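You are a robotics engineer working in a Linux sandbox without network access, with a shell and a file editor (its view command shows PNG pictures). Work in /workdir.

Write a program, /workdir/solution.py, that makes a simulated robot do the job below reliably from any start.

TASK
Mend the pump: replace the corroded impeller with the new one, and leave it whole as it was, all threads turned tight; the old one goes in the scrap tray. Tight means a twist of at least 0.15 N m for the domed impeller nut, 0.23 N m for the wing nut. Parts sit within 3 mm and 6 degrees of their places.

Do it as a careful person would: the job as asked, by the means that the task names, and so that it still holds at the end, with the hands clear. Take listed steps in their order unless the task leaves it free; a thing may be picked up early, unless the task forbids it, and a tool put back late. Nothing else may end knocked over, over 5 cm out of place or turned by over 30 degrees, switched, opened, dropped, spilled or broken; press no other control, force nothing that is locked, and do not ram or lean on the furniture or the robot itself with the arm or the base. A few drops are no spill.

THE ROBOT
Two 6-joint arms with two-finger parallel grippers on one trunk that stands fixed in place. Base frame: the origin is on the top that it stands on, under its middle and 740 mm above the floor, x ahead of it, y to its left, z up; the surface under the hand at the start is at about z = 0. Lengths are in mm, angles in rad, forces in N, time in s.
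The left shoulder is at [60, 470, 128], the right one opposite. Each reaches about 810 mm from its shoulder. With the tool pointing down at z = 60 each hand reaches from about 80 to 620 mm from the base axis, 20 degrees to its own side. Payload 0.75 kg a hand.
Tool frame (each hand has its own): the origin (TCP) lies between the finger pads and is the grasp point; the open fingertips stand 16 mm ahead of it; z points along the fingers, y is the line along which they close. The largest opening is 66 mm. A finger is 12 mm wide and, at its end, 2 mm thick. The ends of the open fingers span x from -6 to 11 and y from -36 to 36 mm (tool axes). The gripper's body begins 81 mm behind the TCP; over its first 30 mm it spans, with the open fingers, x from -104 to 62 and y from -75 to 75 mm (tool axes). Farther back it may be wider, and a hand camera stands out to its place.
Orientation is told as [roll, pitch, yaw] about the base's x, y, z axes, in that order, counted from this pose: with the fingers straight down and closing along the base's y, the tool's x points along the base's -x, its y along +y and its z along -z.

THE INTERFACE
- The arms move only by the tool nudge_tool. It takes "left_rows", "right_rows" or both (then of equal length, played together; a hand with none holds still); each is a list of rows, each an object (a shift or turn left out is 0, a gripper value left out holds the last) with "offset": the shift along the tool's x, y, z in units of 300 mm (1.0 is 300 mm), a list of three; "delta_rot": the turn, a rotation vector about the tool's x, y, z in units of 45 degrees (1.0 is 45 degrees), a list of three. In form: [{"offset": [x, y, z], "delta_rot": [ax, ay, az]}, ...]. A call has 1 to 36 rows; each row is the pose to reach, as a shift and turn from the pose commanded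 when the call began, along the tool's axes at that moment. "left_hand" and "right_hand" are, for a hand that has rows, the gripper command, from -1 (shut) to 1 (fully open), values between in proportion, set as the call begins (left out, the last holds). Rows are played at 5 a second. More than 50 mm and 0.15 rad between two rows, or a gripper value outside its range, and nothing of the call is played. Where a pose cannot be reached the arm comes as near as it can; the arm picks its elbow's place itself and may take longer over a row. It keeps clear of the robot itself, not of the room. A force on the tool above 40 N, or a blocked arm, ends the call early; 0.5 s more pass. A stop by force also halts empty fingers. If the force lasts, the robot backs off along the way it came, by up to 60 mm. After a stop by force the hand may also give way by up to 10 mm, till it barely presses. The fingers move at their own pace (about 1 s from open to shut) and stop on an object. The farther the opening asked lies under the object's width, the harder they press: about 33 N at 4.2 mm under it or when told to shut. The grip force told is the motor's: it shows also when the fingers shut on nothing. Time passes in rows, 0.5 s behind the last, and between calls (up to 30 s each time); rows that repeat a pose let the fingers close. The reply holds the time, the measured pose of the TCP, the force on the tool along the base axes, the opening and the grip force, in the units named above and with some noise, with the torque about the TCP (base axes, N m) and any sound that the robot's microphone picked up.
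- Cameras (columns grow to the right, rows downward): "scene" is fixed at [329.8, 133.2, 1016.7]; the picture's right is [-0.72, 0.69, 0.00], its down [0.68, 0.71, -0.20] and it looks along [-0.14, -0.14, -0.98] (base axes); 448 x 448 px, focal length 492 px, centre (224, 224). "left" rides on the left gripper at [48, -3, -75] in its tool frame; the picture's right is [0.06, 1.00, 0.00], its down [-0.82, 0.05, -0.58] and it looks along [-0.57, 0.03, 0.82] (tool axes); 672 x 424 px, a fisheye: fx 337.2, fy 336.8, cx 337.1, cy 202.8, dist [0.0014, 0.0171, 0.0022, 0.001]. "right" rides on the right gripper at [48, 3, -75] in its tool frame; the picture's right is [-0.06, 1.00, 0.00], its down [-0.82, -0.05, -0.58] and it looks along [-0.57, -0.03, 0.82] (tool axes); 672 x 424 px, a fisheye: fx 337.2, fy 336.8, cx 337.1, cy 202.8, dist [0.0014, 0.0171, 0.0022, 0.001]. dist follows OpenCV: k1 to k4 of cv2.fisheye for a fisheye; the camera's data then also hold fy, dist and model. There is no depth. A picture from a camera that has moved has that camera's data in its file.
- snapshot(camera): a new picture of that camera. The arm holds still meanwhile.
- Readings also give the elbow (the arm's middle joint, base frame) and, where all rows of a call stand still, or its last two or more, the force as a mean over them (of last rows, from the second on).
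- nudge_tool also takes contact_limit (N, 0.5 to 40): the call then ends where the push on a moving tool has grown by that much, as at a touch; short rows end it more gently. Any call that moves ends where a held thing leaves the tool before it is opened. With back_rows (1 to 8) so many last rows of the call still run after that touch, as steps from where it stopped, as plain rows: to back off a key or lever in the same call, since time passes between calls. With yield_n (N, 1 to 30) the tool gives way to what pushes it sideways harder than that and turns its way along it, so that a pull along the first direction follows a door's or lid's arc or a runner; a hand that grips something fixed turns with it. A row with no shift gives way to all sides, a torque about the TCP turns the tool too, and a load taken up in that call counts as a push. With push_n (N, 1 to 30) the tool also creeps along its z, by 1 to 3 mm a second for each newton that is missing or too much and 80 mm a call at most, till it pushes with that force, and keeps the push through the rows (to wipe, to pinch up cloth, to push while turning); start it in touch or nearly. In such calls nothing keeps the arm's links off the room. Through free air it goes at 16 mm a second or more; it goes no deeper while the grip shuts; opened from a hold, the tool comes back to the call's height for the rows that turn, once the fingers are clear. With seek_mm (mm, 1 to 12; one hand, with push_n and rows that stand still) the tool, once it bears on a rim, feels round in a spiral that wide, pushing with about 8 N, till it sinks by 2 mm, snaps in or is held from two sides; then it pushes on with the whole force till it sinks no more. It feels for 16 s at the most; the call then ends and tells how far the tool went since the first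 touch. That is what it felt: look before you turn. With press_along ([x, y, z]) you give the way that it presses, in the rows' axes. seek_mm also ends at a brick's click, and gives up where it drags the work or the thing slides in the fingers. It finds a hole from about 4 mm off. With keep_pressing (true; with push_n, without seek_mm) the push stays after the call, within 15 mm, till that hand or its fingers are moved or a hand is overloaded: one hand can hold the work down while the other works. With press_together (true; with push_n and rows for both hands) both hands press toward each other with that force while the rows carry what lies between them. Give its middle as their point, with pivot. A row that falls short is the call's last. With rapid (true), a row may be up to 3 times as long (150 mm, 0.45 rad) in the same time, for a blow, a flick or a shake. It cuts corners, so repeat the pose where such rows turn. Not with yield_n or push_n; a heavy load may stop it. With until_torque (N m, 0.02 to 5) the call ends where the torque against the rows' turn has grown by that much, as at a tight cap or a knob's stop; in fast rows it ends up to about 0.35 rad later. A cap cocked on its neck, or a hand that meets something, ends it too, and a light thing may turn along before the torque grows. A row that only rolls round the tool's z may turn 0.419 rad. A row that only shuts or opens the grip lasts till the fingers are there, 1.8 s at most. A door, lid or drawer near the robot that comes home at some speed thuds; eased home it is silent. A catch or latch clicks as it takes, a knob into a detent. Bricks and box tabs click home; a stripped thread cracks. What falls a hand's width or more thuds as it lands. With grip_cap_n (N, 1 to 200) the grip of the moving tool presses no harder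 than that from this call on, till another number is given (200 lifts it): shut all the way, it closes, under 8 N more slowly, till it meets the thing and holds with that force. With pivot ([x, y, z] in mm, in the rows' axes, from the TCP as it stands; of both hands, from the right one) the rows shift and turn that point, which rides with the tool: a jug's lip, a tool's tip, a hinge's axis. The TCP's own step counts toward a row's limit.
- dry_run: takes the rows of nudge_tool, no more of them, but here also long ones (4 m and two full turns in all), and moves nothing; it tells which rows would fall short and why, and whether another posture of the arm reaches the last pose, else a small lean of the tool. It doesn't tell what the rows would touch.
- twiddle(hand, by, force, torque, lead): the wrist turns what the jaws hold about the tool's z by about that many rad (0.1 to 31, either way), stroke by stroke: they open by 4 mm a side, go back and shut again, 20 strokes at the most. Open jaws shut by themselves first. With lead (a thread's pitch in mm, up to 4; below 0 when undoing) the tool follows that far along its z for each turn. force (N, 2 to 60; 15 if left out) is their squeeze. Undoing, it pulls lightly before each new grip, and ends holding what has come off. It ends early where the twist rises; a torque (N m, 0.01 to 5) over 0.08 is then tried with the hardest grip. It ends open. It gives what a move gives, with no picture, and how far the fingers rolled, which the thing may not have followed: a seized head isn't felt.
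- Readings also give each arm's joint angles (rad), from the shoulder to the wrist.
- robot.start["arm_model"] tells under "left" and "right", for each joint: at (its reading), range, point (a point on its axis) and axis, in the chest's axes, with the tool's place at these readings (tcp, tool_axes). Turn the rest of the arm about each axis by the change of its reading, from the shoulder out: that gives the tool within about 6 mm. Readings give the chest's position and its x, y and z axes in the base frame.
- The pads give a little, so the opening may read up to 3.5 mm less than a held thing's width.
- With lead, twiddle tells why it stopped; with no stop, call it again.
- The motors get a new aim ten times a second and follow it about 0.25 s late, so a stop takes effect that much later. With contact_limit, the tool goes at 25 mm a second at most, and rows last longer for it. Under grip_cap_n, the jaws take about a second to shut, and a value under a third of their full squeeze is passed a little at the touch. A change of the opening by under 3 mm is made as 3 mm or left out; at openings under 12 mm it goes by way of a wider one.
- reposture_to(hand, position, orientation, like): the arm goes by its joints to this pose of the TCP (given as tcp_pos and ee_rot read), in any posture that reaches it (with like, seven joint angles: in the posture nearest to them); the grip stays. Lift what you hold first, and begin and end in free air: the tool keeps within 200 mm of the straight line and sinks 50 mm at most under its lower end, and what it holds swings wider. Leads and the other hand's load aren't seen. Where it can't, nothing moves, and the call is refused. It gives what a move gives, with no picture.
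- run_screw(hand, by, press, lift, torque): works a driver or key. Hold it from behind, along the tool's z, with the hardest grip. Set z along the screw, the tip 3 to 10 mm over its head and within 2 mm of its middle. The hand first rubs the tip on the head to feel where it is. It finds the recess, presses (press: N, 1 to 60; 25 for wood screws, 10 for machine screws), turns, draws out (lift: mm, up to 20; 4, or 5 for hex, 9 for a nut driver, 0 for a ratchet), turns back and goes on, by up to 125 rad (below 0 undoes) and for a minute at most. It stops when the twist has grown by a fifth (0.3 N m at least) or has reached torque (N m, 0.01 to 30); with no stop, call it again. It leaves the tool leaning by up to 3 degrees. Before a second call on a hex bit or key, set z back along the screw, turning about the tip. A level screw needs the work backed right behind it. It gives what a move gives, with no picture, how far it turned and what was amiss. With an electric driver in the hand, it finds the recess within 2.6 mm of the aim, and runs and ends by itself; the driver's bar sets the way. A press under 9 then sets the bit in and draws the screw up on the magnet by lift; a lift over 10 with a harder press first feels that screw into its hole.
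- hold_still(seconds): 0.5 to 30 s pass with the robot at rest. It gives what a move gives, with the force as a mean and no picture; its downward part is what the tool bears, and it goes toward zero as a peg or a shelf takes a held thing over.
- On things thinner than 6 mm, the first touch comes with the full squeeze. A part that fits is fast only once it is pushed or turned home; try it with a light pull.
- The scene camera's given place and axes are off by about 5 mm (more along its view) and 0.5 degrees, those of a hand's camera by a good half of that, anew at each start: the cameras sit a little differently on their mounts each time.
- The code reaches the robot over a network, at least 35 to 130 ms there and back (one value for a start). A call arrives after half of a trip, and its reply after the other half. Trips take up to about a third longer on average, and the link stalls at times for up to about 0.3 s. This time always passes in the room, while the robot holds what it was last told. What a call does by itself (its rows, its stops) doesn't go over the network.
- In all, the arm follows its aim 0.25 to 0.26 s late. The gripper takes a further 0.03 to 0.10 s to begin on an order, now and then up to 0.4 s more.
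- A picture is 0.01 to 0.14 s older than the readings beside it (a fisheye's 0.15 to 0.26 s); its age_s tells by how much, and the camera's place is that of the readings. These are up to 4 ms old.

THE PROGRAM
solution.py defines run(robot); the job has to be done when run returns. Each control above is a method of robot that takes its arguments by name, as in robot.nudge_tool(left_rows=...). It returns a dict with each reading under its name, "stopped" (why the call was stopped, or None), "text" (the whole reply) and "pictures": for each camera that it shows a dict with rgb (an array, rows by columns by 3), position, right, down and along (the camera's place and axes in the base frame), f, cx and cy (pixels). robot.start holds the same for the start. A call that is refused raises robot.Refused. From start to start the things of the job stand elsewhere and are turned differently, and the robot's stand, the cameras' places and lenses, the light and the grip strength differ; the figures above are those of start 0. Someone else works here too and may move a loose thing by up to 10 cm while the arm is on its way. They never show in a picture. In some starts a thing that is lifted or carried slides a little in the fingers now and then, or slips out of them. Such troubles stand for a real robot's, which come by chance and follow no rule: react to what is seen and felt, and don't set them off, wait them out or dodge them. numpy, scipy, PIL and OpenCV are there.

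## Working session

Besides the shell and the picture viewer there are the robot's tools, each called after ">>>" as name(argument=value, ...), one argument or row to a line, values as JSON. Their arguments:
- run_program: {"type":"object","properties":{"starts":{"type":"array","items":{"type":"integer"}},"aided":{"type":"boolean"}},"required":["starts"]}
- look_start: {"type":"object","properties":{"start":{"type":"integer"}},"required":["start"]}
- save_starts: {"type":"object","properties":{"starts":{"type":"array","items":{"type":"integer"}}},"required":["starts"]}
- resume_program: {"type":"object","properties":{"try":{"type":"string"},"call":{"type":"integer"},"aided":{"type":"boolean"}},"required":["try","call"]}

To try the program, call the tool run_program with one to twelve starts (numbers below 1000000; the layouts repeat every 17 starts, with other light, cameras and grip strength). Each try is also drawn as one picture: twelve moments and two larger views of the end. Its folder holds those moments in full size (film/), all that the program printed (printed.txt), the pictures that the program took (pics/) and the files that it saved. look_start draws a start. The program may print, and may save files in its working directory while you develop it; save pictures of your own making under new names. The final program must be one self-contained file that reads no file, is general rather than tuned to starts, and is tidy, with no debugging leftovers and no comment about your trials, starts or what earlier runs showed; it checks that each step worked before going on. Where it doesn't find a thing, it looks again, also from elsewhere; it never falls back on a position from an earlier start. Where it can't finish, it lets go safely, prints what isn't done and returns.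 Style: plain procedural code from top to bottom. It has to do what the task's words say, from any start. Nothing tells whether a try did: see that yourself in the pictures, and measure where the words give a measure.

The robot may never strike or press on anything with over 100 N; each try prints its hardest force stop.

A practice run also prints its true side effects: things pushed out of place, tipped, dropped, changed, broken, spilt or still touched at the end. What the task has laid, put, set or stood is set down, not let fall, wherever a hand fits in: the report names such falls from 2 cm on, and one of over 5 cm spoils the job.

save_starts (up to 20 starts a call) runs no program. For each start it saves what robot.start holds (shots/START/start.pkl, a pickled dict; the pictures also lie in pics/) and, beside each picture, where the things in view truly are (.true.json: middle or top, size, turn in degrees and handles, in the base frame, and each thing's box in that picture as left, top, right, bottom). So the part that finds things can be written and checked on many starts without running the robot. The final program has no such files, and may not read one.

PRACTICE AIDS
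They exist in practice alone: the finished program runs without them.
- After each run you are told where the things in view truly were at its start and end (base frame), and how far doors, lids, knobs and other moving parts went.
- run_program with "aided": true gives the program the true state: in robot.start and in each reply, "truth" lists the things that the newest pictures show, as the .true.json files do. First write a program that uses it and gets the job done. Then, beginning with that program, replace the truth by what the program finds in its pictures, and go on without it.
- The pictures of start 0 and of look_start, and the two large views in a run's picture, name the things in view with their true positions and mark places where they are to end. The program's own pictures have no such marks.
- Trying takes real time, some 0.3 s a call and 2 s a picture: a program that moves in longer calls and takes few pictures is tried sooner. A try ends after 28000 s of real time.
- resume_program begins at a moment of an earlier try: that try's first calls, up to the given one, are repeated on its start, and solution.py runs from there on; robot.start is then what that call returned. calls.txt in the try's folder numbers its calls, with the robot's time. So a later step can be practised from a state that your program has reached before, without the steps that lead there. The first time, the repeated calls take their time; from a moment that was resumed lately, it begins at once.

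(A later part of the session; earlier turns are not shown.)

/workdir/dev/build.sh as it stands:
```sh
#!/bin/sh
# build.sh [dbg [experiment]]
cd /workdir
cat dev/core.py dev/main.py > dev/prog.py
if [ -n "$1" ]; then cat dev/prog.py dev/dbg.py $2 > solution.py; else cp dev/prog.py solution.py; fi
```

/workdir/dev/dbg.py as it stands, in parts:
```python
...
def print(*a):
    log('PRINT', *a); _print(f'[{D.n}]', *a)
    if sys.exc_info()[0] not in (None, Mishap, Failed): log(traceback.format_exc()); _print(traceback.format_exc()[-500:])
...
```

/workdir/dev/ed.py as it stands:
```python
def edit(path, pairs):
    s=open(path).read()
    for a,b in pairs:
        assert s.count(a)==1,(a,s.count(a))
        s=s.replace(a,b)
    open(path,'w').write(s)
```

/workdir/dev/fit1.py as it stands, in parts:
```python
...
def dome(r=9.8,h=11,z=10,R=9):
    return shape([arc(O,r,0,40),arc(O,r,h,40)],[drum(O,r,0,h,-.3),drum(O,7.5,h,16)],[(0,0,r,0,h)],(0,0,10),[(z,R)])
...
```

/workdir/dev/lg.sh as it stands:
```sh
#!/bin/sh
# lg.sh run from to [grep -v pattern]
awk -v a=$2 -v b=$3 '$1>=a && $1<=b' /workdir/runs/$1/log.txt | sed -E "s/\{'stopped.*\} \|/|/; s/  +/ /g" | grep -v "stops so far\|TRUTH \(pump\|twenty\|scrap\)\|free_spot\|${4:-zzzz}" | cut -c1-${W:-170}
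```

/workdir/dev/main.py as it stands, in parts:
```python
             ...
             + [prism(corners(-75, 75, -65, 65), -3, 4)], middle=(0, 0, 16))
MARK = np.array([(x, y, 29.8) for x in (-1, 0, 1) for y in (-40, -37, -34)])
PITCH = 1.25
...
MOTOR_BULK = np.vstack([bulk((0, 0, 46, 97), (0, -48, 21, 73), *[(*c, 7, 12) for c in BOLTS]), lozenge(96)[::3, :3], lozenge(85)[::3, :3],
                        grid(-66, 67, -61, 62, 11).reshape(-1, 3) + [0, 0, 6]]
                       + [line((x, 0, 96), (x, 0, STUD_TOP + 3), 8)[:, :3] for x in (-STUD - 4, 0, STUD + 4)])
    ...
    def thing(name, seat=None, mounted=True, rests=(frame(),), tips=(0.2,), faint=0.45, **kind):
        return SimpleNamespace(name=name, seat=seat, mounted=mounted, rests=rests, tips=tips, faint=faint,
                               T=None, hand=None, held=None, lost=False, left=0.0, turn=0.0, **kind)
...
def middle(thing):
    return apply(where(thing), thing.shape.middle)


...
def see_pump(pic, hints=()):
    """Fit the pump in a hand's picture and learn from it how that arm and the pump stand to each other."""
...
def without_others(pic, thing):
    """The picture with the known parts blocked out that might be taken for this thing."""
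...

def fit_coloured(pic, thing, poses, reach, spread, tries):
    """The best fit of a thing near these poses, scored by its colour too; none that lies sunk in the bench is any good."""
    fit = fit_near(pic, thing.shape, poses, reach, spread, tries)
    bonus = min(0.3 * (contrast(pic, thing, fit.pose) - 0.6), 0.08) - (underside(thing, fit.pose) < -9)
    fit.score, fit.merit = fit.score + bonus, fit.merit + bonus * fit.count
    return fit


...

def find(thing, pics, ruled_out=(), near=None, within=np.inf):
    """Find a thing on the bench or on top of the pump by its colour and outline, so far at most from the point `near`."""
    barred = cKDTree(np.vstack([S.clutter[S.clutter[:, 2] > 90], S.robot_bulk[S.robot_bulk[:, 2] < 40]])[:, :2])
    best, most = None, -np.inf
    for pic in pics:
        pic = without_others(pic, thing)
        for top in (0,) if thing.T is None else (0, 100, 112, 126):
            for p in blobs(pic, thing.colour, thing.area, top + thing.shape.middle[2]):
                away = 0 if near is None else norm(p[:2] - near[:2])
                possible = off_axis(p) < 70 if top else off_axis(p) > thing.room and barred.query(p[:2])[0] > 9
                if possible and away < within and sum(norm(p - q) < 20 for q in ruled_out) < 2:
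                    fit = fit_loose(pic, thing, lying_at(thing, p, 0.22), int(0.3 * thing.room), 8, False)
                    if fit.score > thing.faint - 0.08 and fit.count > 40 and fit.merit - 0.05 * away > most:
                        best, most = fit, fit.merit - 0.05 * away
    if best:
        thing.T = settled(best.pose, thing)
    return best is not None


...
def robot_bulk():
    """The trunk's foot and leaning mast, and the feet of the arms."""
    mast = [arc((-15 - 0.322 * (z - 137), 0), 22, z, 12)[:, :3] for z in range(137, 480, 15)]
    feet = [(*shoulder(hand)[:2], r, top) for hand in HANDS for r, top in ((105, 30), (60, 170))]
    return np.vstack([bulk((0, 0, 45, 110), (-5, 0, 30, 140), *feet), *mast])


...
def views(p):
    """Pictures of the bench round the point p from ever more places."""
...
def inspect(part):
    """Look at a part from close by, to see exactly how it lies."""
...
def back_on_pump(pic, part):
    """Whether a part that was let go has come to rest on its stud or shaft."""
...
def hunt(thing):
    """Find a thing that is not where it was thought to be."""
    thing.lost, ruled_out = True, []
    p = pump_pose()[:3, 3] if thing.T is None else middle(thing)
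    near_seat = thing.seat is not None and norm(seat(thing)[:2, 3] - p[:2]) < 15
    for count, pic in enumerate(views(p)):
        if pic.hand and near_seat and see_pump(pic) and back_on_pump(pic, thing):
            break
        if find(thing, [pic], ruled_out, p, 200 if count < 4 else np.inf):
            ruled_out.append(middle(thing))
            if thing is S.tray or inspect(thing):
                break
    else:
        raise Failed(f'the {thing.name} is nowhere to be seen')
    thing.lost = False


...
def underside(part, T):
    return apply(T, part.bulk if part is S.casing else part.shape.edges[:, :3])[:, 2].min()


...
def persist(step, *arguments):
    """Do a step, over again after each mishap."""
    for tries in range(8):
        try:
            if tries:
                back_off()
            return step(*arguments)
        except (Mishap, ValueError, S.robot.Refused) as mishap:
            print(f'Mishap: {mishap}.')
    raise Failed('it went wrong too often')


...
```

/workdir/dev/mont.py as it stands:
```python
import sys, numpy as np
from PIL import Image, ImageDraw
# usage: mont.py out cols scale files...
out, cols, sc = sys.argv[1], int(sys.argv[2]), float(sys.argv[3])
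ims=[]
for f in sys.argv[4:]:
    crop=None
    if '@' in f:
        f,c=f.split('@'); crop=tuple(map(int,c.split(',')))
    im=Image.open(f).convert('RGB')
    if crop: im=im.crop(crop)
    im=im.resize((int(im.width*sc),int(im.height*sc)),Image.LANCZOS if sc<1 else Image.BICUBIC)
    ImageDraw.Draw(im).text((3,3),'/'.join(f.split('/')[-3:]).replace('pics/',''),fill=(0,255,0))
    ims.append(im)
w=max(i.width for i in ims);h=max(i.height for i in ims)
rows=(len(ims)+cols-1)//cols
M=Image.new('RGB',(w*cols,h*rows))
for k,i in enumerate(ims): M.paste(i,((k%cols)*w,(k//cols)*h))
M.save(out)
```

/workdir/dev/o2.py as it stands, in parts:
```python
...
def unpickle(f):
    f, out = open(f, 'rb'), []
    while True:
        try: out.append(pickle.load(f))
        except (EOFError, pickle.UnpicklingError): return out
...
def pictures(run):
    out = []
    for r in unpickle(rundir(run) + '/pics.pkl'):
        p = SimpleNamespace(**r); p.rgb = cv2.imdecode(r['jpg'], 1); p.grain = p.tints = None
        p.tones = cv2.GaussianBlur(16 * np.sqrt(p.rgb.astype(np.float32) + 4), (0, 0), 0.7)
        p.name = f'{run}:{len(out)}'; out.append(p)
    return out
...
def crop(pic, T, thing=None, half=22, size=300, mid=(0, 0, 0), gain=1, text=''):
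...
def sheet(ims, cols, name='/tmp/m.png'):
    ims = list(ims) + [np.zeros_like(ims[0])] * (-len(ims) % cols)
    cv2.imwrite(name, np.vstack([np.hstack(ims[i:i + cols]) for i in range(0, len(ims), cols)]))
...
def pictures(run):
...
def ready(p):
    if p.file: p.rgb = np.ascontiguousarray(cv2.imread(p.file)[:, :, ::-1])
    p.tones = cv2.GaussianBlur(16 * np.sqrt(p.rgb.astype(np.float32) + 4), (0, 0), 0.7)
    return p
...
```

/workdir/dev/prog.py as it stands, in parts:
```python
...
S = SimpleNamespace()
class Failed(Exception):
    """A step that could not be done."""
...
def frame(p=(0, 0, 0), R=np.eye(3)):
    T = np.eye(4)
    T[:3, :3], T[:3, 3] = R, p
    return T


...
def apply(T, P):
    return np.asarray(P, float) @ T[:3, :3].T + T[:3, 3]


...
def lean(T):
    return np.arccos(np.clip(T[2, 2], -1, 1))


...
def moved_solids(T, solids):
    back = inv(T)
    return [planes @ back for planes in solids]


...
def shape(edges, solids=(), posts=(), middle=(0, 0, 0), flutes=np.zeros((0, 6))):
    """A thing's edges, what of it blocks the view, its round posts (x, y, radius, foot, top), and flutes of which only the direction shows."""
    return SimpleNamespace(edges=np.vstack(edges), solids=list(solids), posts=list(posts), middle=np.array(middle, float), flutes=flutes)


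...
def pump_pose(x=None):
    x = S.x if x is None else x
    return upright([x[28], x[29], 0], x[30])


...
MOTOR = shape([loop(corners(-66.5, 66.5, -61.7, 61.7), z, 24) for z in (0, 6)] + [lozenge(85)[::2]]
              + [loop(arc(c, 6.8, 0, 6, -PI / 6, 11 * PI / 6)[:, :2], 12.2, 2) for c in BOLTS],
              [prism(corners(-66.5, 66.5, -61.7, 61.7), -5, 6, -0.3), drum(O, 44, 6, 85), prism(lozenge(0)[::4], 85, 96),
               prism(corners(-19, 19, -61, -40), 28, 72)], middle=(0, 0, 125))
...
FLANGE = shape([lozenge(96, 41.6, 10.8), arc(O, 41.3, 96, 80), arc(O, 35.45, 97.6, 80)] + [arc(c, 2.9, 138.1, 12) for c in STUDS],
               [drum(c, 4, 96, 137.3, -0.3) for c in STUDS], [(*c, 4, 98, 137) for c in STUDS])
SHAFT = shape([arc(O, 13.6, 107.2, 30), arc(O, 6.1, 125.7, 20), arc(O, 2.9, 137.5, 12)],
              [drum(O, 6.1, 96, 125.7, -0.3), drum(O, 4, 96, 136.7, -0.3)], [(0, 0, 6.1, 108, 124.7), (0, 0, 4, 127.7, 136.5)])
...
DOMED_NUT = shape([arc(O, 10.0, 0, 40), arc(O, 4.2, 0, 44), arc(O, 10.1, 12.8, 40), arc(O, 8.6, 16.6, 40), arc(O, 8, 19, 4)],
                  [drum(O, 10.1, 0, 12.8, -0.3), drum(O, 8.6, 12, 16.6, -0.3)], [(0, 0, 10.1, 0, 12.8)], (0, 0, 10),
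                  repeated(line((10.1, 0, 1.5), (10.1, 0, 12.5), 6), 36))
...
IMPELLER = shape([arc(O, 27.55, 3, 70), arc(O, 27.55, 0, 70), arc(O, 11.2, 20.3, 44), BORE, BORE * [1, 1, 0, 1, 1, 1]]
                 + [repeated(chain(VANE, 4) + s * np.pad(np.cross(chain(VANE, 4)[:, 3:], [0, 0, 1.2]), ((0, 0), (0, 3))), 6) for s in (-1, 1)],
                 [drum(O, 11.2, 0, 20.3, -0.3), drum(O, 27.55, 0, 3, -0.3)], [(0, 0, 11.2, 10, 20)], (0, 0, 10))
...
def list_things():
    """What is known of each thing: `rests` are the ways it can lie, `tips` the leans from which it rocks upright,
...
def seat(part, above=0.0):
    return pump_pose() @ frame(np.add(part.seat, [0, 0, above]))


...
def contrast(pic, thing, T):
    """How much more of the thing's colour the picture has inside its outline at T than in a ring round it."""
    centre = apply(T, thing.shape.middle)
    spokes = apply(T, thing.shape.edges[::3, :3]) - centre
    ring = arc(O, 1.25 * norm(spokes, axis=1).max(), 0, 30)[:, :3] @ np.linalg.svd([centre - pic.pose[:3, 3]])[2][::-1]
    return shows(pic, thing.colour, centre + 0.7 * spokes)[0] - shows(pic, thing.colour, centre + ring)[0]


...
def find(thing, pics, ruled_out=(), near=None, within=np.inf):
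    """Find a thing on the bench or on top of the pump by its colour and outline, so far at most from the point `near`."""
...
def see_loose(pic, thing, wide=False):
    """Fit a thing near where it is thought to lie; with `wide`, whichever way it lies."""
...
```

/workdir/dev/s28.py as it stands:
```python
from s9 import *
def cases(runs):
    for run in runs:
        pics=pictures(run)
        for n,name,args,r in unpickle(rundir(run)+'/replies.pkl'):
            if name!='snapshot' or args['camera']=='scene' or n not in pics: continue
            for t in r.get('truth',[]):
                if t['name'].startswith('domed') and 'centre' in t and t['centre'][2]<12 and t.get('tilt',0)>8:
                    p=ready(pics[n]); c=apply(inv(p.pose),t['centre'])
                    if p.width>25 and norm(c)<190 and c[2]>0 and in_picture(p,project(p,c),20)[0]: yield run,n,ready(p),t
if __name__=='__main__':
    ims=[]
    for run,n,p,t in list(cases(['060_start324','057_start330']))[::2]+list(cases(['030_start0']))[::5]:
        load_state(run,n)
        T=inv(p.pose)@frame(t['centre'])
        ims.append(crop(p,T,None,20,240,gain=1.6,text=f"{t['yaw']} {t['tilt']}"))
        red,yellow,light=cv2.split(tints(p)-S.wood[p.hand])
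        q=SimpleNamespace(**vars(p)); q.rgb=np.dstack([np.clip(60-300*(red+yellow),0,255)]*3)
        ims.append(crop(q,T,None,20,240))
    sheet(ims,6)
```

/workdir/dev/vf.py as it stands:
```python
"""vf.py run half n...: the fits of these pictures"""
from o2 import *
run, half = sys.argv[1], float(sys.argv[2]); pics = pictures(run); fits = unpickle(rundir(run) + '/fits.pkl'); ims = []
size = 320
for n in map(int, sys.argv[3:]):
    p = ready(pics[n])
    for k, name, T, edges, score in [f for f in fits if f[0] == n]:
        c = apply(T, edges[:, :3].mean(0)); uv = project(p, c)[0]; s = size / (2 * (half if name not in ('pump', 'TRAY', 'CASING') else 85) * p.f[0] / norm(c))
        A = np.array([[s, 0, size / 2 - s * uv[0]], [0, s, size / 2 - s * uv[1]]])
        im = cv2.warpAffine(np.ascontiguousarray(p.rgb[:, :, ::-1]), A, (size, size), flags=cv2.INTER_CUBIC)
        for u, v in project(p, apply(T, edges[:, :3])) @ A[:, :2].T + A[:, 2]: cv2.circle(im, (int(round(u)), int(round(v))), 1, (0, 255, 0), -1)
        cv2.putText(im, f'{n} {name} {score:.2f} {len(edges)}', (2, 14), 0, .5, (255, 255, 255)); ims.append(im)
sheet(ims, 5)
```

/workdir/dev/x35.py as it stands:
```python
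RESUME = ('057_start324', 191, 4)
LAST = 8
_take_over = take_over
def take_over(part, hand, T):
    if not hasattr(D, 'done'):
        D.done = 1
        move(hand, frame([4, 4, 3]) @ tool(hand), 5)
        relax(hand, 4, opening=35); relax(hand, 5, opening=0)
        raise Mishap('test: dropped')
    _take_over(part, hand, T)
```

```bash
cd /workdir/dev; W=170 ./lg.sh 063_start324 258 271 "fit WING\|fit IMP\|fit pump\|stroke\|shut_on\|trim\|free_spot\|plan" | head -70; python vf.py 063_start324 30 260 262 268
```

```text
 258 527.9 fit DOMED_NUT pic258 score 0.34 n 120 [158. 73.4 127. ] yaw -89.4 lean 0.3 off 
 258 527.9 - back_on_pump pic258 domed nut => False 
 258 527.9 PRINT Mishap: the domed nut is no longer on its thread.
 258 527.9 > back_off
 258 527.9 > hunt domed nut
 259 532.8 - travel left [145.5 45. 225. ] yaw 59.2 lean 0.0 66 => None | l [146. 45.5 225.2] yaw 58.9 lean 0.4 q6 2.36 F [0.0, 2.9, 0.3] T [0.03, 0.0, -0.01] w 65.5 g 0.
 260 532.8 fit DOMED_NUT pic260 score 0.34 n 117 [159.1 67.1 133.4] yaw -89.4 lean 0.3 off 
 260 532.8 - back_on_pump pic260 domed nut => False 
 260 532.8 fit DOMED_NUT pic260 score 0.35 n 113 [ 49.3 184.3 -5.4] yaw 0.0 lean 0.1 off [ 9.7 -2.5 -5.4 0.1 -0. 0. ]
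 260 532.8 fit DOMED_NUT pic260 score 0.48 n 90 [ 55.7 186.8 5.2] yaw 122.6 lean 89.2 off 
 260 532.8 fit DOMED_NUT pic260 score 0.27 n 140 [ 46.8 187.4 17.5] yaw -180.0 lean 0.3 off [ 7.2 -0.6 2.5 0. 0.3 -0. ]
 260 532.8 fit DOMED_NUT pic260 score 0.00 n 0 [186.4 118.7 0. ] yaw -0.0 lean 0.0 off [ 0. -0. 0. 0. 0. 0.]
 260 532.8 fit DOMED_NUT pic260 score 0.00 n 0 [186.4 128.7 10. ] yaw 152.3 lean 90.0 off 
 260 532.8 fit DOMED_NUT pic260 score 0.00 n 0 [186.4 118.7 20. ] yaw -180.0 lean 0.0 off [ 0. -0. 0. 0. 0. -0.]
 260 532.8 fit DOMED_NUT pic260 score 0.00 n 0 [196. 159.7 -1.5] yaw -0.0 lean 0.0 off [-11.9 3.2 -1.5 0. 0. 0. ]
 260 532.8 fit DOMED_NUT pic260 score 0.00 n 0 [211.2 135.7 4.1] yaw -169.8 lean 90.0 off 
 260 532.8 fit DOMED_NUT pic260 score 0.12 n 59 [210.6 149.3 21. ] yaw 180.0 lean 0.1 off [ 2.7 7.2 -1. 0.1 -0. 0. ]
 260 532.8 fit DOMED_NUT pic260 score 0.00 n 0 [209.1 130.2 0. ] yaw -0.0 lean 0.0 off [ 0. -0. 0. 0. 0. 0.]
 260 532.8 fit DOMED_NUT pic260 score 0.00 n 0 [209.1 140.2 10. ] yaw 152.3 lean 90.0 off 
 260 532.8 fit DOMED_NUT pic260 score 0.00 n 0 [209.1 130.2 20. ] yaw -180.0 lean 0.0 off [ 0. -0. 0. 0. 0. -0.]
 260 532.8 fit DOMED_NUT pic260 score 0.00 n 0 [177.1 188. -3.8] yaw 0.0 lean 0.0 off [ 3.6 -14.1 -3.8 0. -0. 0. ]
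 260 532.8 fit DOMED_NUT pic260 score 0.38 n 60 [182.8 194.9 5.1] yaw 176.5 lean 89.9 off 
 260 532.8 fit DOMED_NUT pic260 score 0.33 n 73 [180.1 213.2 23.4] yaw 180.0 lean 0.1 off [ 6.6 -11.1 -3.4 0. -0.1 0. ]
 260 532.8 fit DOMED_NUT pic260 score 0.43 n 122 [162. 80. 98.1] yaw 0.0 lean 0.4 off [-2.6 1.1 -1.9 0.3 0.3 0. ]
 260 532.8 fit DOMED_NUT pic260 score 0.39 n 148 [158.9 69.2 108.2] yaw -16.3 lean 89.8 off 
 260 532.8 fit DOMED_NUT pic260 score 0.44 n 132 [162.5 72. 116.9] yaw -180.0 lean 0.5 off [-2.2 7. 3.1 -0.4 -0.2 0. ]
 260 532.8 fit DOMED_NUT pic260 score 0.18 n 114 [176.7 111.7 104. ] yaw 0.0 lean 0.2 off [-2. 8.1 4. 0. 0.2 0. ]
 260 532.8 fit DOMED_NUT pic260 score 0.40 n 97 [174.4 105.9 105.7] yaw 37.7 lean 89.9 off 
 260 532.8 fit DOMED_NUT pic260 score 0.13 n 138 [174. 111. 122.7] yaw 180.0 lean 0.0 off [-4.7 -7.3 -2.7 0. -0. 0. ]
 260 532.8 fit DOMED_NUT pic260 score 0.13 n 76 [151.5 136.3 101. ] yaw -0.0 lean 0.1 off [-4.7 2.8 1. 0. -0.1 -0. ]
 260 532.8 fit DOMED_NUT pic260 score 0.27 n 61 [174. 133. 109.7] yaw -94.8 lean 90.0 off 
 260 532.8 fit DOMED_NUT pic260 score 0.14 n 116 [150.8 138.6 123.1] yaw -180.0 lean 0.0 off [-5.4 -5.2 -3.1 0. -0. -0. ]
 260 532.8 fit DOMED_NUT pic260 score 0.34 n 120 [158.5 48.7 115.6] yaw -0.0 lean 0.3 off [ 7.4 0.4 3.6 0.2 -0.2 -0. ]
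 260 532.8 fit DOMED_NUT pic260 score 0.50 n 125 [147.6 51.9 125.2] yaw 75.4 lean 89.4 off 
 260 532.8 fit DOMED_NUT pic260 score 0.38 n 121 [156.8 47.5 133.3] yaw -180.0 lean 0.1 off [ 5.8 0.8 -1.3 0. 0.1 -0. ]
 260 532.8 fit DOMED_NUT pic260 score 0.25 n 112 [146.2 127. 112.6] yaw -0.0 lean 0.4 off [-8. 1.8 0.6 -0.1 -0.3 -0. ]
 260 532.8 fit DOMED_NUT pic260 score 0.33 n 103 [155.7 123.5 122.1] yaw 72.5 lean 89.7 off 
 260 532.8 fit DOMED_NUT pic260 score 0.26 n 140 [146.3 128. 133.1] yaw -180.0 lean 0.2 off [-7.8 -2.7 -1.1 -0.1 0.1 -0. ]
 260 532.8 fit DOMED_NUT pic260 score 0.34 n 120 [156. 46.2 126.6] yaw 0.0 lean 0.3 off [ 7.2 1.5 0.6 -0.1 0.3 0. ]
 260 532.8 fit DOMED_NUT pic260 score 0.41 n 123 [160.6 36.2 148.4] yaw -145.9 lean 89.8 off 
 260 532.8 fit DOMED_NUT pic260 score 0.35 n 120 [153.9 44.7 145.8] yaw 180.0 lean 0.1 off [ 5. 0.1 0.2 -0. -0.1 0. ]
 260 532.8 fit DOMED_NUT pic260 score 0.23 n 112 [149.8 118.5 128. ] yaw -0.0 lean 0.3 off [-1.9 2.9 2. 0.1 0.3 -0. ]
 260 532.8 fit DOMED_NUT pic260 score 0.25 n 92 [139. 125.2 138.3] yaw 63.3 lean 89.9 off 
 260 532.8 fit DOMED_NUT pic260 score 0.23 n 140 [149. 115.9 145.6] yaw 180.0 lean 0.6 off [-2.8 -0.3 0.4 0.3 -0.5 -0. ]
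 260 532.8 - find domed nut [pic260] [] [160.8 70.8 144.5] 200 => True 
 260 532.8 > inspect domed nut
 261 541.5 - travel left [162.1 80. 166.1] yaw 60.0 lean 0.0 35 => None | l [164.4 79.4 166.6] yaw 60.2 lean 0.1 q6 2.32 F [-0.5, 0.5, 0.7] T [0.01, -0.03, 0.02] w 34.6 g
 262 541.5 fit DOMED_NUT pic262 score 0.39 n 120 [160.6 78.5 96.9] yaw 0.0 lean 0.4 off [-1.5 -1.5 -1.3 -0. -0.4 0. ]
 262 541.5 fit DOMED_NUT pic262 score 0.39 n 120 [160.6 78.4 96.9] yaw 0.0 lean 0.4 off [-1.5 -1.5 -1.2 -0. -0.4 0. ]
 262 541.5 fit DOMED_NUT pic262 score 0.40 n 123 [167.4 70.8 108. ] yaw 56.9 lean 89.9 off 
 262 541.5 fit DOMED_NUT pic262 score 0.33 n 121 [165.3 73.3 116.6] yaw -180.0 lean 0.2 off [ 3.3 6.6 1.5 -0. 0.2 -0. ]
 262 541.5 fit DOMED_NUT pic262 score 0.41 n 121 [160.6 80. 92.2] yaw -0.5 lean 5.3 off 
 262 541.5 fit DOMED_NUT pic262 score 0.51 n 140 [163.4 75.6 122.6] yaw -175.3 lean 21.8 off 
 262 541.5 fit DOMED_NUT pic262 score 0.50 n 140 [163.4 75.5 122.7] yaw -171.9 lean 21.5 off 
 262 541.5 fit DOMED_NUT pic262 score 0.50 n 140 [163.4 75.4 123.1] yaw -178.9 lean 21.6 off 
 262 541.5 - see_loose pic262 domed nut => True 
 262 541.5 > drag_out domed nut
 262 541.5 PRINT Mishap: the domed nut lies where no hand can get at it.
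 262 541.5 > back_off
 264 550.8 > hunt domed nut
 265 552.5 - travel left [147. 46.2 225. ] yaw 59.4 lean 0.0 66 => None | l [143.9 46.5 224.2] yaw 59.3 lean 0.2 q6 2.37 F [-0.6, 1.9, -0.2] T [-0.01, 0.0, -0.03] w 65.5 
 266 552.5 fit DOMED_NUT pic266 score 0.41 n 118 [163.5 65.5 133.2] yaw -89.3 lean 0.5 off 
 266 552.5 - back_on_pump pic266 domed nut => False 
 266 552.5 fit DOMED_NUT pic266 score 0.38 n 113 [ 47.4 187.5 -0.5] yaw 0.0 lean 0.4 off [ 6.5 2.2 -0.5 0.2 -0.3 -0. ]
 266 552.5 fit DOMED_NUT pic266 score 0.52 n 91 [ 59.5 181.4 3.2] yaw 122.5 lean 89.2 off 
 266 552.5 fit DOMED_NUT pic266 score 0.28 n 134 [ 52.6 185. 17.8] yaw -180.0 lean 0.4 off [11.8 0.2 2.2 0.1 0.4 -0. ]
 266 552.5 fit DOMED_NUT pic266 score 0.00 n 0 [194.6 123.3 0. ] yaw -0.0 lean 0.0 off [ 0. 0. -0. 0. 0. -0.]
 266 552.5 fit DOMED_NUT pic266 score 0.00 n 0 [194.6 133.3 10. ] yaw 36.3 lean 90.0 off 
 266 552.5 fit DOMED_NUT pic266 score 0.00 n 0 [194.6 123.3 20. ] yaw 180.0 lean 0.0 off [-0. -0. -0. -0. -0. 0.]
 266 552.5 fit DOMED_NUT pic266 score 0.00 n 0 [196.5 160.1 -2.1] yaw -0.0 lean 0.0 off [-12.2 2.5 -2.1 0. 0. -0. ]
```

View /tmp/m.png

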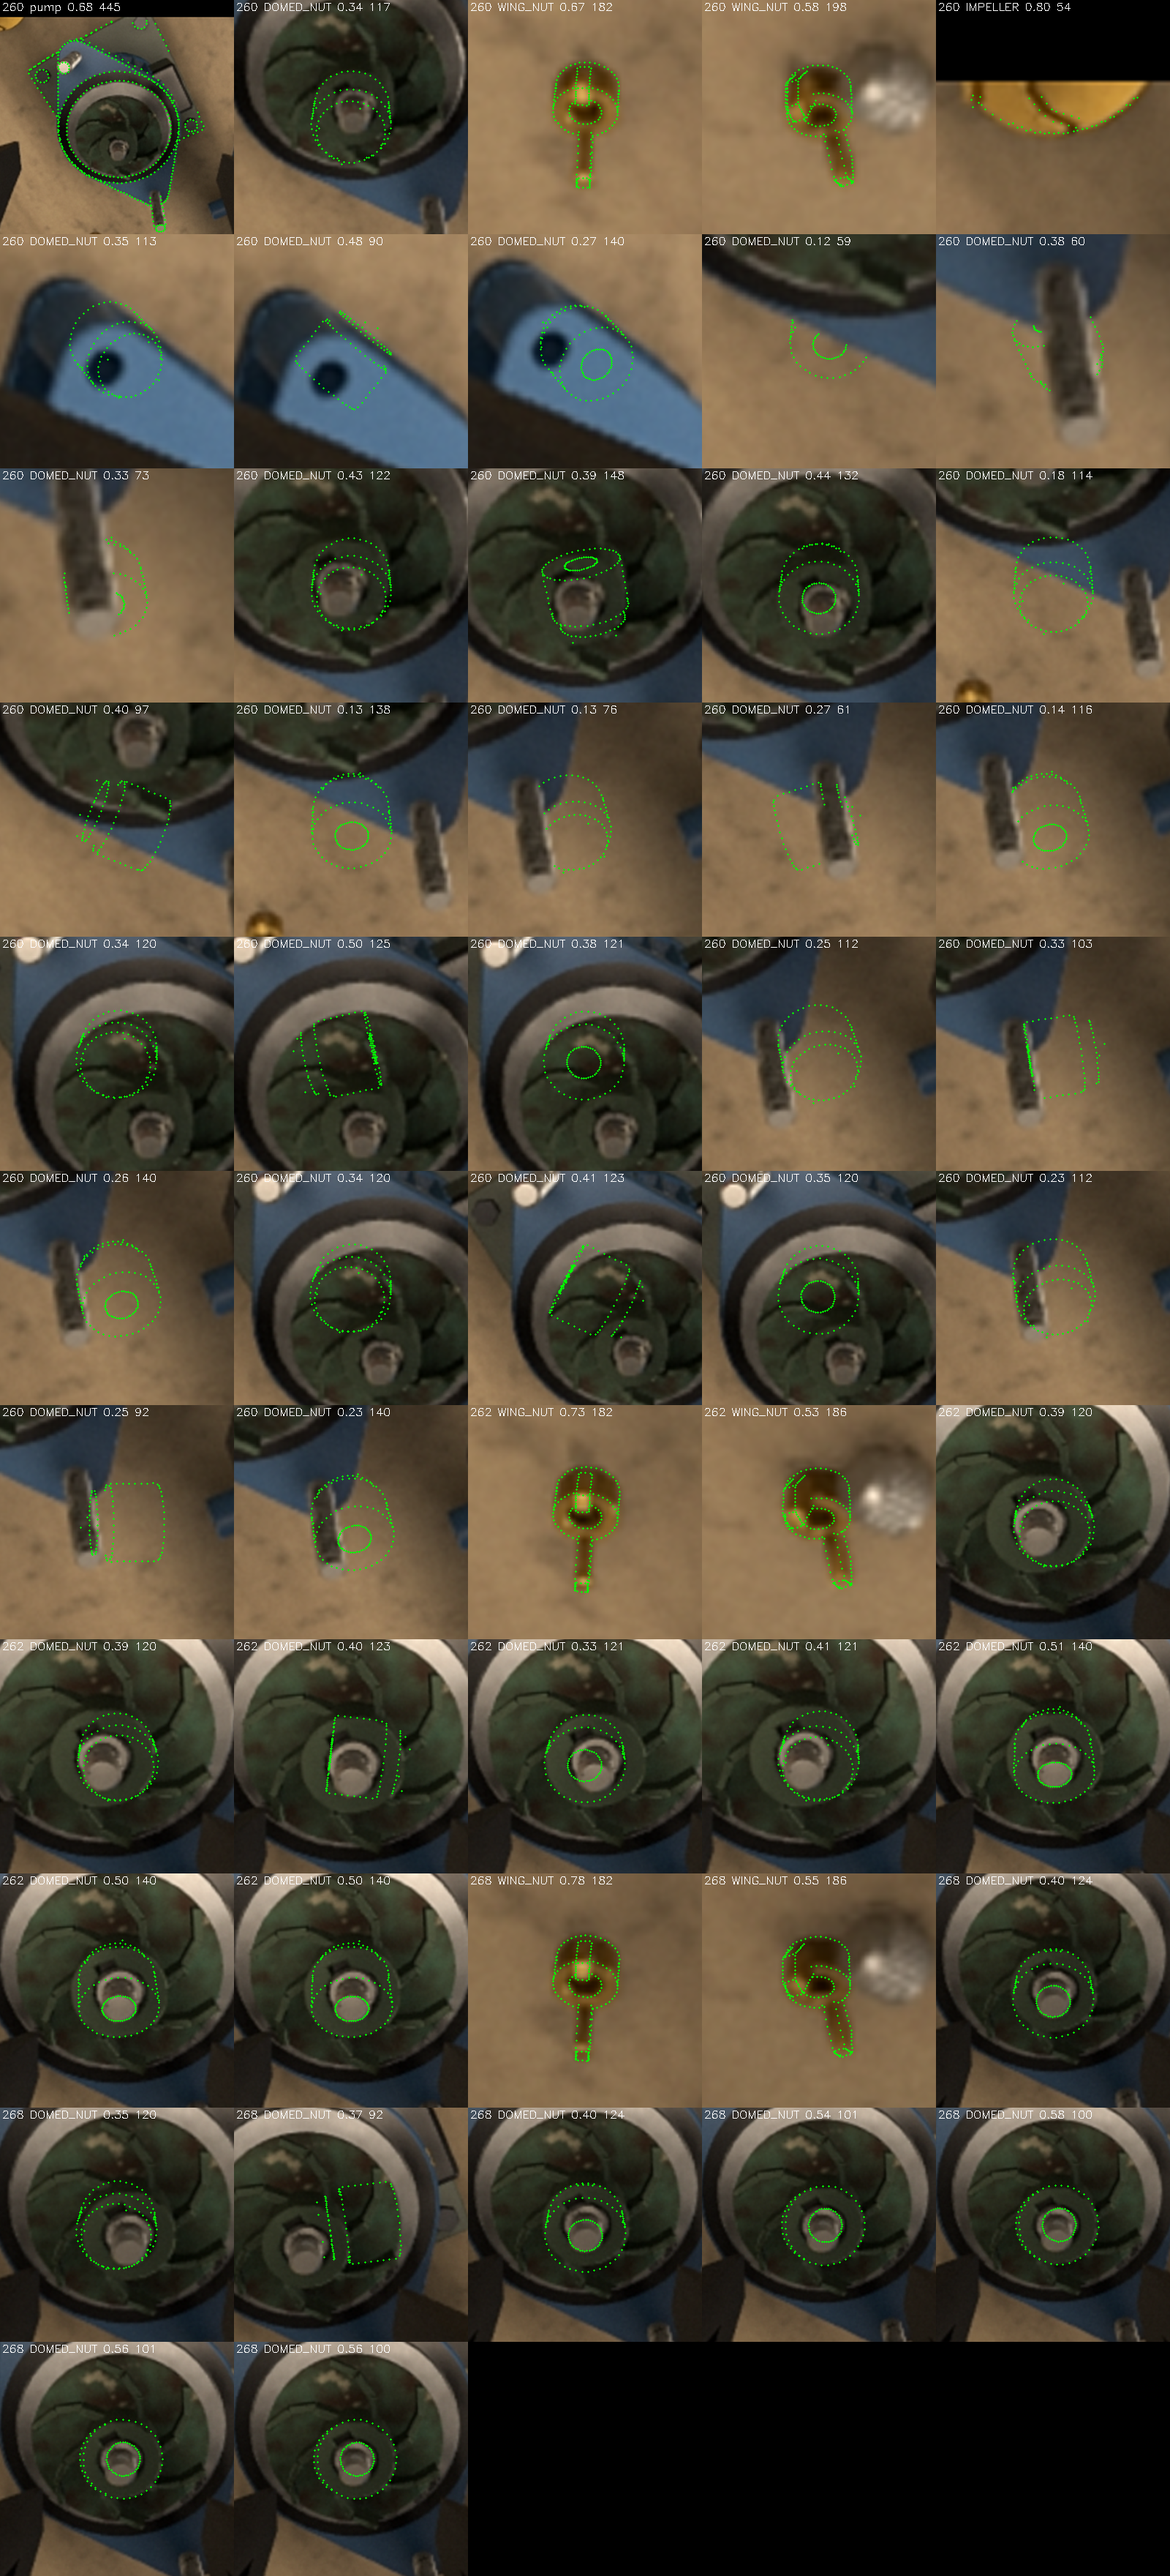

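```bash
cd /workdir/dev; cat s29.py | head -50; cat > s35.py <<'EOF'
"""False domed nuts on the open pump."""
from o2 import *
import re
n_all = n_bad = 0; ims = []
for d in sorted(glob.glob('/workdir/runs/061_*') + glob.glob('/workdir/runs/057_*'))[int(sys.argv[1])::2]:
    run = d.split('/')[-1]; pics = pictures(run); states = unpickle(d + '/states.pkl')
    first = {s[1]: s[0] for s in states}
    if 7 not in first: continue
    for step, ns in ((5, [n for n in pics if n > first[5]][:1]), (7, [n for n in pics if n <= first[7]][-1:])):
        for n in ns:
            vars(S).update(pickle.loads(pickle.dumps([s for s in states if s[1] == step][0][2]))); pic = ready(pics[n]); S.x = pic.x
            old = [vars(t).copy() for t in S.things]; extra = {k: getattr(S, k) for k in ('clutter', 'wood', 'main')}
            list_things(); vars(S).update(extra)
            for t, o in zip(S.things, old): vars(t).update({k: o[k] for k in ('T', 'hand', 'held', 'lost', 'left', 'mounted', 'turn')})
            S.now = {}; S.dome.lost = True; p = seat(S.dome)[:3, 3]; n_all += 1
            if find(S.dome, [pic], (), p, 75):
                T0 = inv(pump_pose()) @ S.dome.T
                ok = see_loose(pic, S.dome, True); T = inv(pump_pose()) @ S.dome.T
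                n_bad += ok
                print(run, n, step, 'found', apply(T0, [0, 0, 10]).round(), round(np.degrees(lean(T0))), 'accepted' * ok, apply(T, [0, 0, 10]).round(), round(np.degrees(lean(T))), round(contrast(pic, S.dome, S.dome.T), 2), flush=True)
                if ok: ims.append(crop(pic, inv(pic.pose) @ S.dome.T, DOMED_NUT, 30, 260, (0, 0, 10)))
print(n_all, n_bad)
if ims: sheet(ims, 5, f'/tmp/m{sys.argv[1]}.png')
EOF
python s35.py 0 > /tmp/a0.txt 2>&1 & python s35.py 1 > /tmp/a1.txt 2>&1; wait; cat /tmp/a0.txt /tmp/a1.txt
```

```text
from s28 import *
import os
def evaluate(runs, show=True, step=1):
    rows=[]; ims=[]
    for run,n,p,t in list(cases(runs))[::step]:
        load_state(run,n); S.dice=np.random.default_rng(n)
        d=S.dome; d.hand=None; d.mounted=False; d.lost=False
        for w in S.things:
            if w.hand: w.T,w.hand=frame([900,0,0]),None
        d.T=upright(np.array(t['centre'])+[2,-2,-10]); t0=time.time()
        ok=see_loose(p,d,wide=True)
        a=d.T[:3,2]; el=np.degrees(np.arccos(np.clip(a[2],-1,1))); az=np.degrees(np.arctan2(a[1],a[0]))
        err=abs(wrap(az-t['yaw']-90,180)) if t['tilt']==90 else 0
        good=ok and abs(el-t['tilt'])<8 and err<12
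        rows.append((good,ok))
        txt=f"{'ok' if good else 'BAD'} el {el:.0f} az {az:.0f} e{err:.0f}"
        if show: print(run,n,ok,t['tilt'],txt,(middle(d)-t['centre']).round(1),f'{time.time()-t0:.1f}s')
        ims.append(crop(p,inv(p.pose)@d.T,d.shape,20,180,mid=(0,0,10),gain=1.4)); cv2.putText(ims[-1],txt,(2,174),0,.4,(0,255,255) if good else (0,0,255))
    print('good',sum(r[0] for r in rows),'seen',sum(r[1] for r in rows),'of',len(rows))
    sheet(ims,8)
if __name__=='__main__': evaluate(sys.argv[1:] or ['060_start324','057_start330','030_start0','029_start0'])
057_start326 259 5 found [ 53.   2. 118.] 90 accepted [ 54.   1. 116.] 90 0.5
057_start326 312 7 found [-49.  -9. 124.] 90 accepted [-48.  -9. 124.] 90 0.51
057_start328 318 7 found [-38.   1. 127.] 90 accepted [-21.  10. 107.] 124 0.32
057_start330 344 7 found [-19.   9. 107.] 90 accepted [-19.  10. 106.] 90 0.51
057_start332 328 7 found [ 27.  16. 107.] 90 accepted [  4. -14. 107.] 24 0.48
057_start334 357 7 found [-58. -12. 133.] 90 accepted [-59. -11. 132.] 90 0.27
061_start336 259 5 found [ 19. -23. 130.] 90  [ 19. -23. 130.] 90 0.59
061_start336 309 7 found [-38. -55.   9.] 90 accepted [-39. -51.  11.] 115 0.7
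061_start338 361 7 found [  5. -27. 133.] 90 accepted [  5. -27. 132.] 90 0.72
061_start340 310 7 found [ 36.  62. 115.] 90 accepted [ 36.  62. 115.] 90 0.43
061_start342 353 7 found [-43.   5. 120.] 90  [-43.   5. 120.] 90 0.59
061_start344 333 7 found [  6.  -8. 109.] 0 accepted [  2.  -2. 121.] 36 0.46
061_start346 320 7 found [ -5.  -0. 110.] 0 accepted [ -5.  -0. 111.] 0 0.42
24 11
057_start325 326 7 found [ 15. -35. 113.] 90  [ 15. -35. 113.] 90 0.71
057_start327 316 7 found [ 18. -54. 121.] 90 accepted [ 18. -52. 114.] 40 0.34
057_start329 320 7 found [ -5.   6. 109.] 0 accepted [ -2.   4. 118.] 146 0.41
057_start333 272 5 found [ 32. -12. 112.] 90 accepted [ 36. -13. 110.] 90 0.41
057_start333 327 7 found [-15. -34. 141.] 90 accepted [-13. -35. 140.] 90 0.49
057_start335 264 5 found [-40.   5. 134.] 90  [-40.   5. 134.] 90 0.44
057_start335 314 7 found [ -4.  47. 140.] 90  [ -4.  47. 140.] 90 0.67
061_start337 338 7 found [ 58. -51.   7.] 90 accepted [ 57. -51.   6.] 109 0.58
061_start339 280 5 found [ 33.  -0. 110.] 90 accepted [ 33.  -0. 110.] 90 0.15
061_start339 337 7 found [ 35. -16. 122.] 90 accepted [ 43. -14. 118.] 112 0.84
061_start341 331 7 found [ 63. -33. 134.] 90 accepted [ 65. -37. 137.] 90 0.33
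061_start343 275 5 found [23. 77. 16.] 180 accepted [22. 80. 17.] 110 0.58
061_start343 347 7 found [ 25. -15. 106.] 90  [ 25. -15. 106.] 90 0.34
061_start345 268 5 found [-51. -58.   9.] 0 accepted [-52. -58.   9.] 0 0.29
061_start345 334 7 found [-51.  -9. 118.] 0  [-51.  -9. 118.] 0 0.73
22 10
```

```bash
cd /workdir/dev; python mont.py /tmp/m.png 1 1 /tmp/m0.png /tmp/m1.png
```

```text
(no output)
```

View /tmp/m.png

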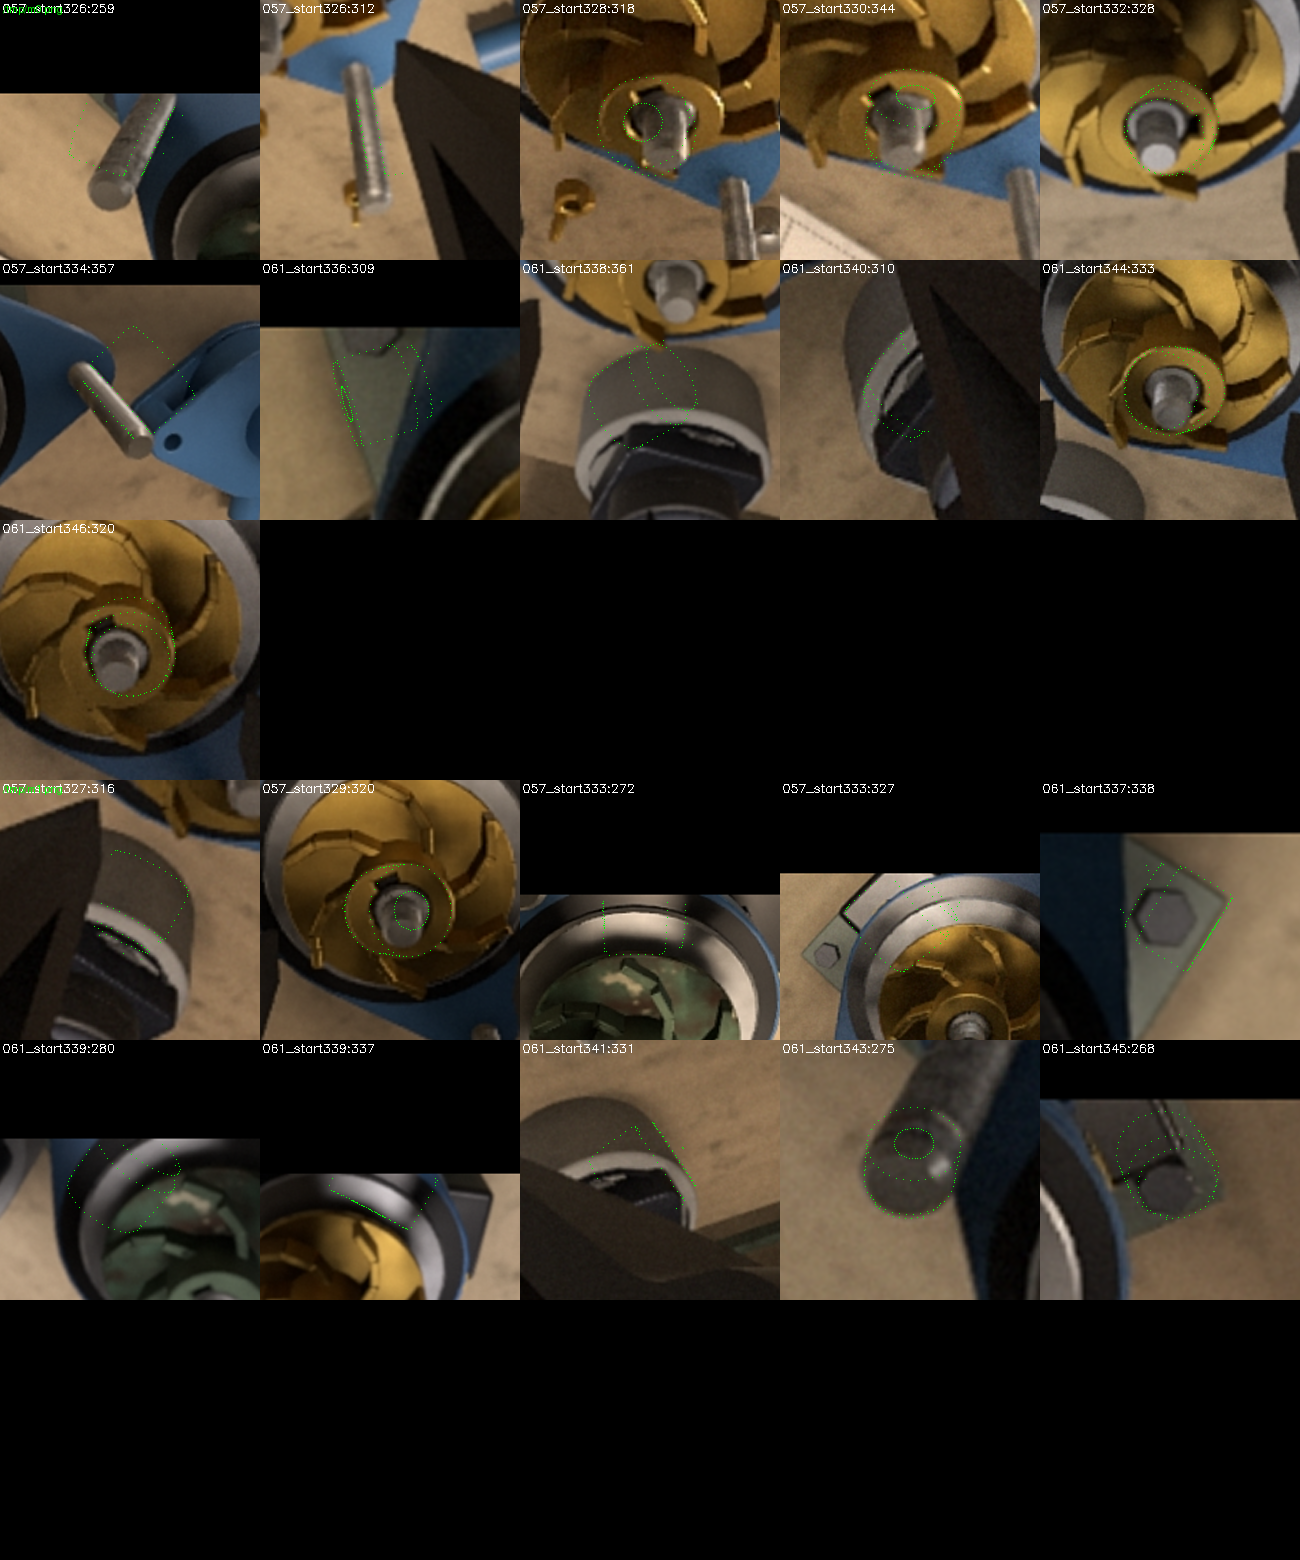

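```bash
cd /workdir/dev; python - <<'EOF'
from ed import edit
edit('main.py', [
 ("MARK = np.array(", "OPEN_PUMP = MOTOR.solids + FLANGE.solids + SHAFT.solids + moved_solids(frame([0, 0, 107]), IMPELLER.solids)\nMARK = np.array("),
 ('''def fit_coloured(pic, thing, poses, reach, spread, tries):
    """The best fit of a thing near these poses, scored by its colour too; none that lies sunk in the bench is any good."""
''', '''def impossible(thing, T):
    """Whether a thing at T would be sunk in the bench, or the domed nut in the pump, whose own steel looks much like it."""
    p = np.r_[apply(inv(pump_pose()) @ T, thing.shape.middle), 1]
    return underside(thing, T) < -9 or thing is S.dome and any((planes @ p).max() < 6 for planes in OPEN_PUMP)


def fit_coloured(pic, thing, poses, reach, spread, tries):
    """The best fit of a thing near these poses, scored by its colour too."""
'''),
 (" - (underside(thing, fit.pose) < -9)", " - impossible(thing, fit.pose)"),
 ('''def find(thing, pics, ruled_out=(), near=None, within=np.inf):
    """Find a thing on the bench or on top of the pump by its colour and outline, so far at most from the point `near`."""
    barred = cKDTree(np.vstack([S.clutter[S.clutter[:, 2] > 90], S.robot_bulk[S.robot_bulk[:, 2] < 40]])[:, :2])
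    best, most = None, -np.inf
    for pic in pics:
        pic = without_others(pic, thing)
        for top in (0,) if thing.T is None else (0, 100, 112, 126):
''', '''def find(thing, pics, ruled_out=(), near=None, within=np.inf, anywhere=True):
    """Find a thing by its colour and outline, so far at most from the point `near`:
    on the open bench or, with `anywhere`, among low clutter and on the pump too."""
    taken = S.clutter[S.clutter[:, 2] > 90] if anywhere else np.vstack([S.clutter, apply(pump_pose(), MOTOR_BULK)])
    barred = cKDTree(np.vstack([taken, S.robot_bulk[S.robot_bulk[:, 2] < 40]])[:, :2])
    best, most = None, -np.inf
    for pic in pics:
        pic = without_others(pic, thing)
        for top in (0, 100, 112, 126) if anywhere and thing.T is not None else (0,):
'''),
 ('''    """Find a thing that is not where it was thought to be."""
    thing.lost, ruled_out = True, []
''', '''    """Find a thing that is not where it was thought to be. The domed nut is sought on the open bench first."""
    thing.lost, ruled_out = True, []
'''),
 ('''    for count, pic in enumerate(views(p)):
        if pic.hand and near_seat and see_pump(pic) and back_on_pump(pic, thing):
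            break
        if find(thing, [pic], ruled_out, p, 200 if count < 4 else np.inf):
            ruled_out.append(middle(thing))
            if thing is S.tray or inspect(thing):
                break
    else:
        raise Failed(f'the {thing.name} is nowhere to be seen')
    thing.lost = False
''', '''    for anywhere in (thing is not S.dome, True):
        for count, pic in enumerate(views(p)):
            found = pic.hand and near_seat and see_pump(pic) and back_on_pump(pic, thing)
            if not found and find(thing, [pic], ruled_out, p, 200 if anywhere and count < 4 else np.inf, anywhere):
                ruled_out.append(middle(thing))
                found = thing is S.tray or inspect(thing)
            if found:
                thing.lost = False
                return
    raise Failed(f'the {thing.name} is nowhere to be seen')
'''),
 ("for tries in range(8):\n        try:", "for tries in range(12):\n        try:")])
EOF
./build.sh dbg dev/x35.py
python s35.py 0 > /tmp/a0.txt 2>&1 & python s35.py 1 > /tmp/a1.txt 2>&1; wait; cat /tmp/a0.txt /tmp/a1.txt | grep "accepted\|^[0-9]* [0-9]*$"
```

```text
057_start326 259 5 found [ 50.   8. 110.] 90 accepted [ 50.   8. 109.] 90 0.48
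057_start326 312 7 found [-49.  -9. 124.] 90 accepted [-48.  -9. 124.] 90 0.51
057_start330 344 7 found [ 16. -40. 136.] 90 accepted [ 14. -40. 130.] 71 0.62
057_start334 357 7 found [-58. -12. 133.] 90 accepted [-59. -11. 132.] 90 0.27
061_start338 361 7 found [  5. -27. 133.] 90 accepted [  5. -27. 132.] 90 0.72
061_start340 310 7 found [ 36.  62. 115.] 90 accepted [ 36.  62. 115.] 90 0.43
061_start344 333 7 found [-28.  31. 139.] 90 accepted [-29.  32. 133.] 62 0.55
24 7
057_start327 316 7 found [ 18. -54. 121.] 90 accepted [ 18. -52. 114.] 40 0.34
057_start333 272 5 found [ 32. -12. 112.] 90 accepted [ 36. -13. 110.] 90 0.41
057_start333 327 7 found [-15. -34. 141.] 90 accepted [-13. -35. 140.] 90 0.49
061_start339 337 7 found [ 35. -16. 122.] 90 accepted [ 43. -14. 118.] 112 0.84
061_start341 331 7 found [ 63. -33. 134.] 90 accepted [ 65. -37. 137.] 90 0.33
061_start343 275 5 found [23. 77. 16.] 180 accepted [22. 80. 17.] 110 0.58
061_start343 347 7 found [ 36. -17. 107.] 180 accepted [ 34. -14. 105.] 109 0.52
061_start345 334 7 found [-51.  -9. 118.] 0 accepted [-48.  -9. 120.] 90 0.75
22 8
```

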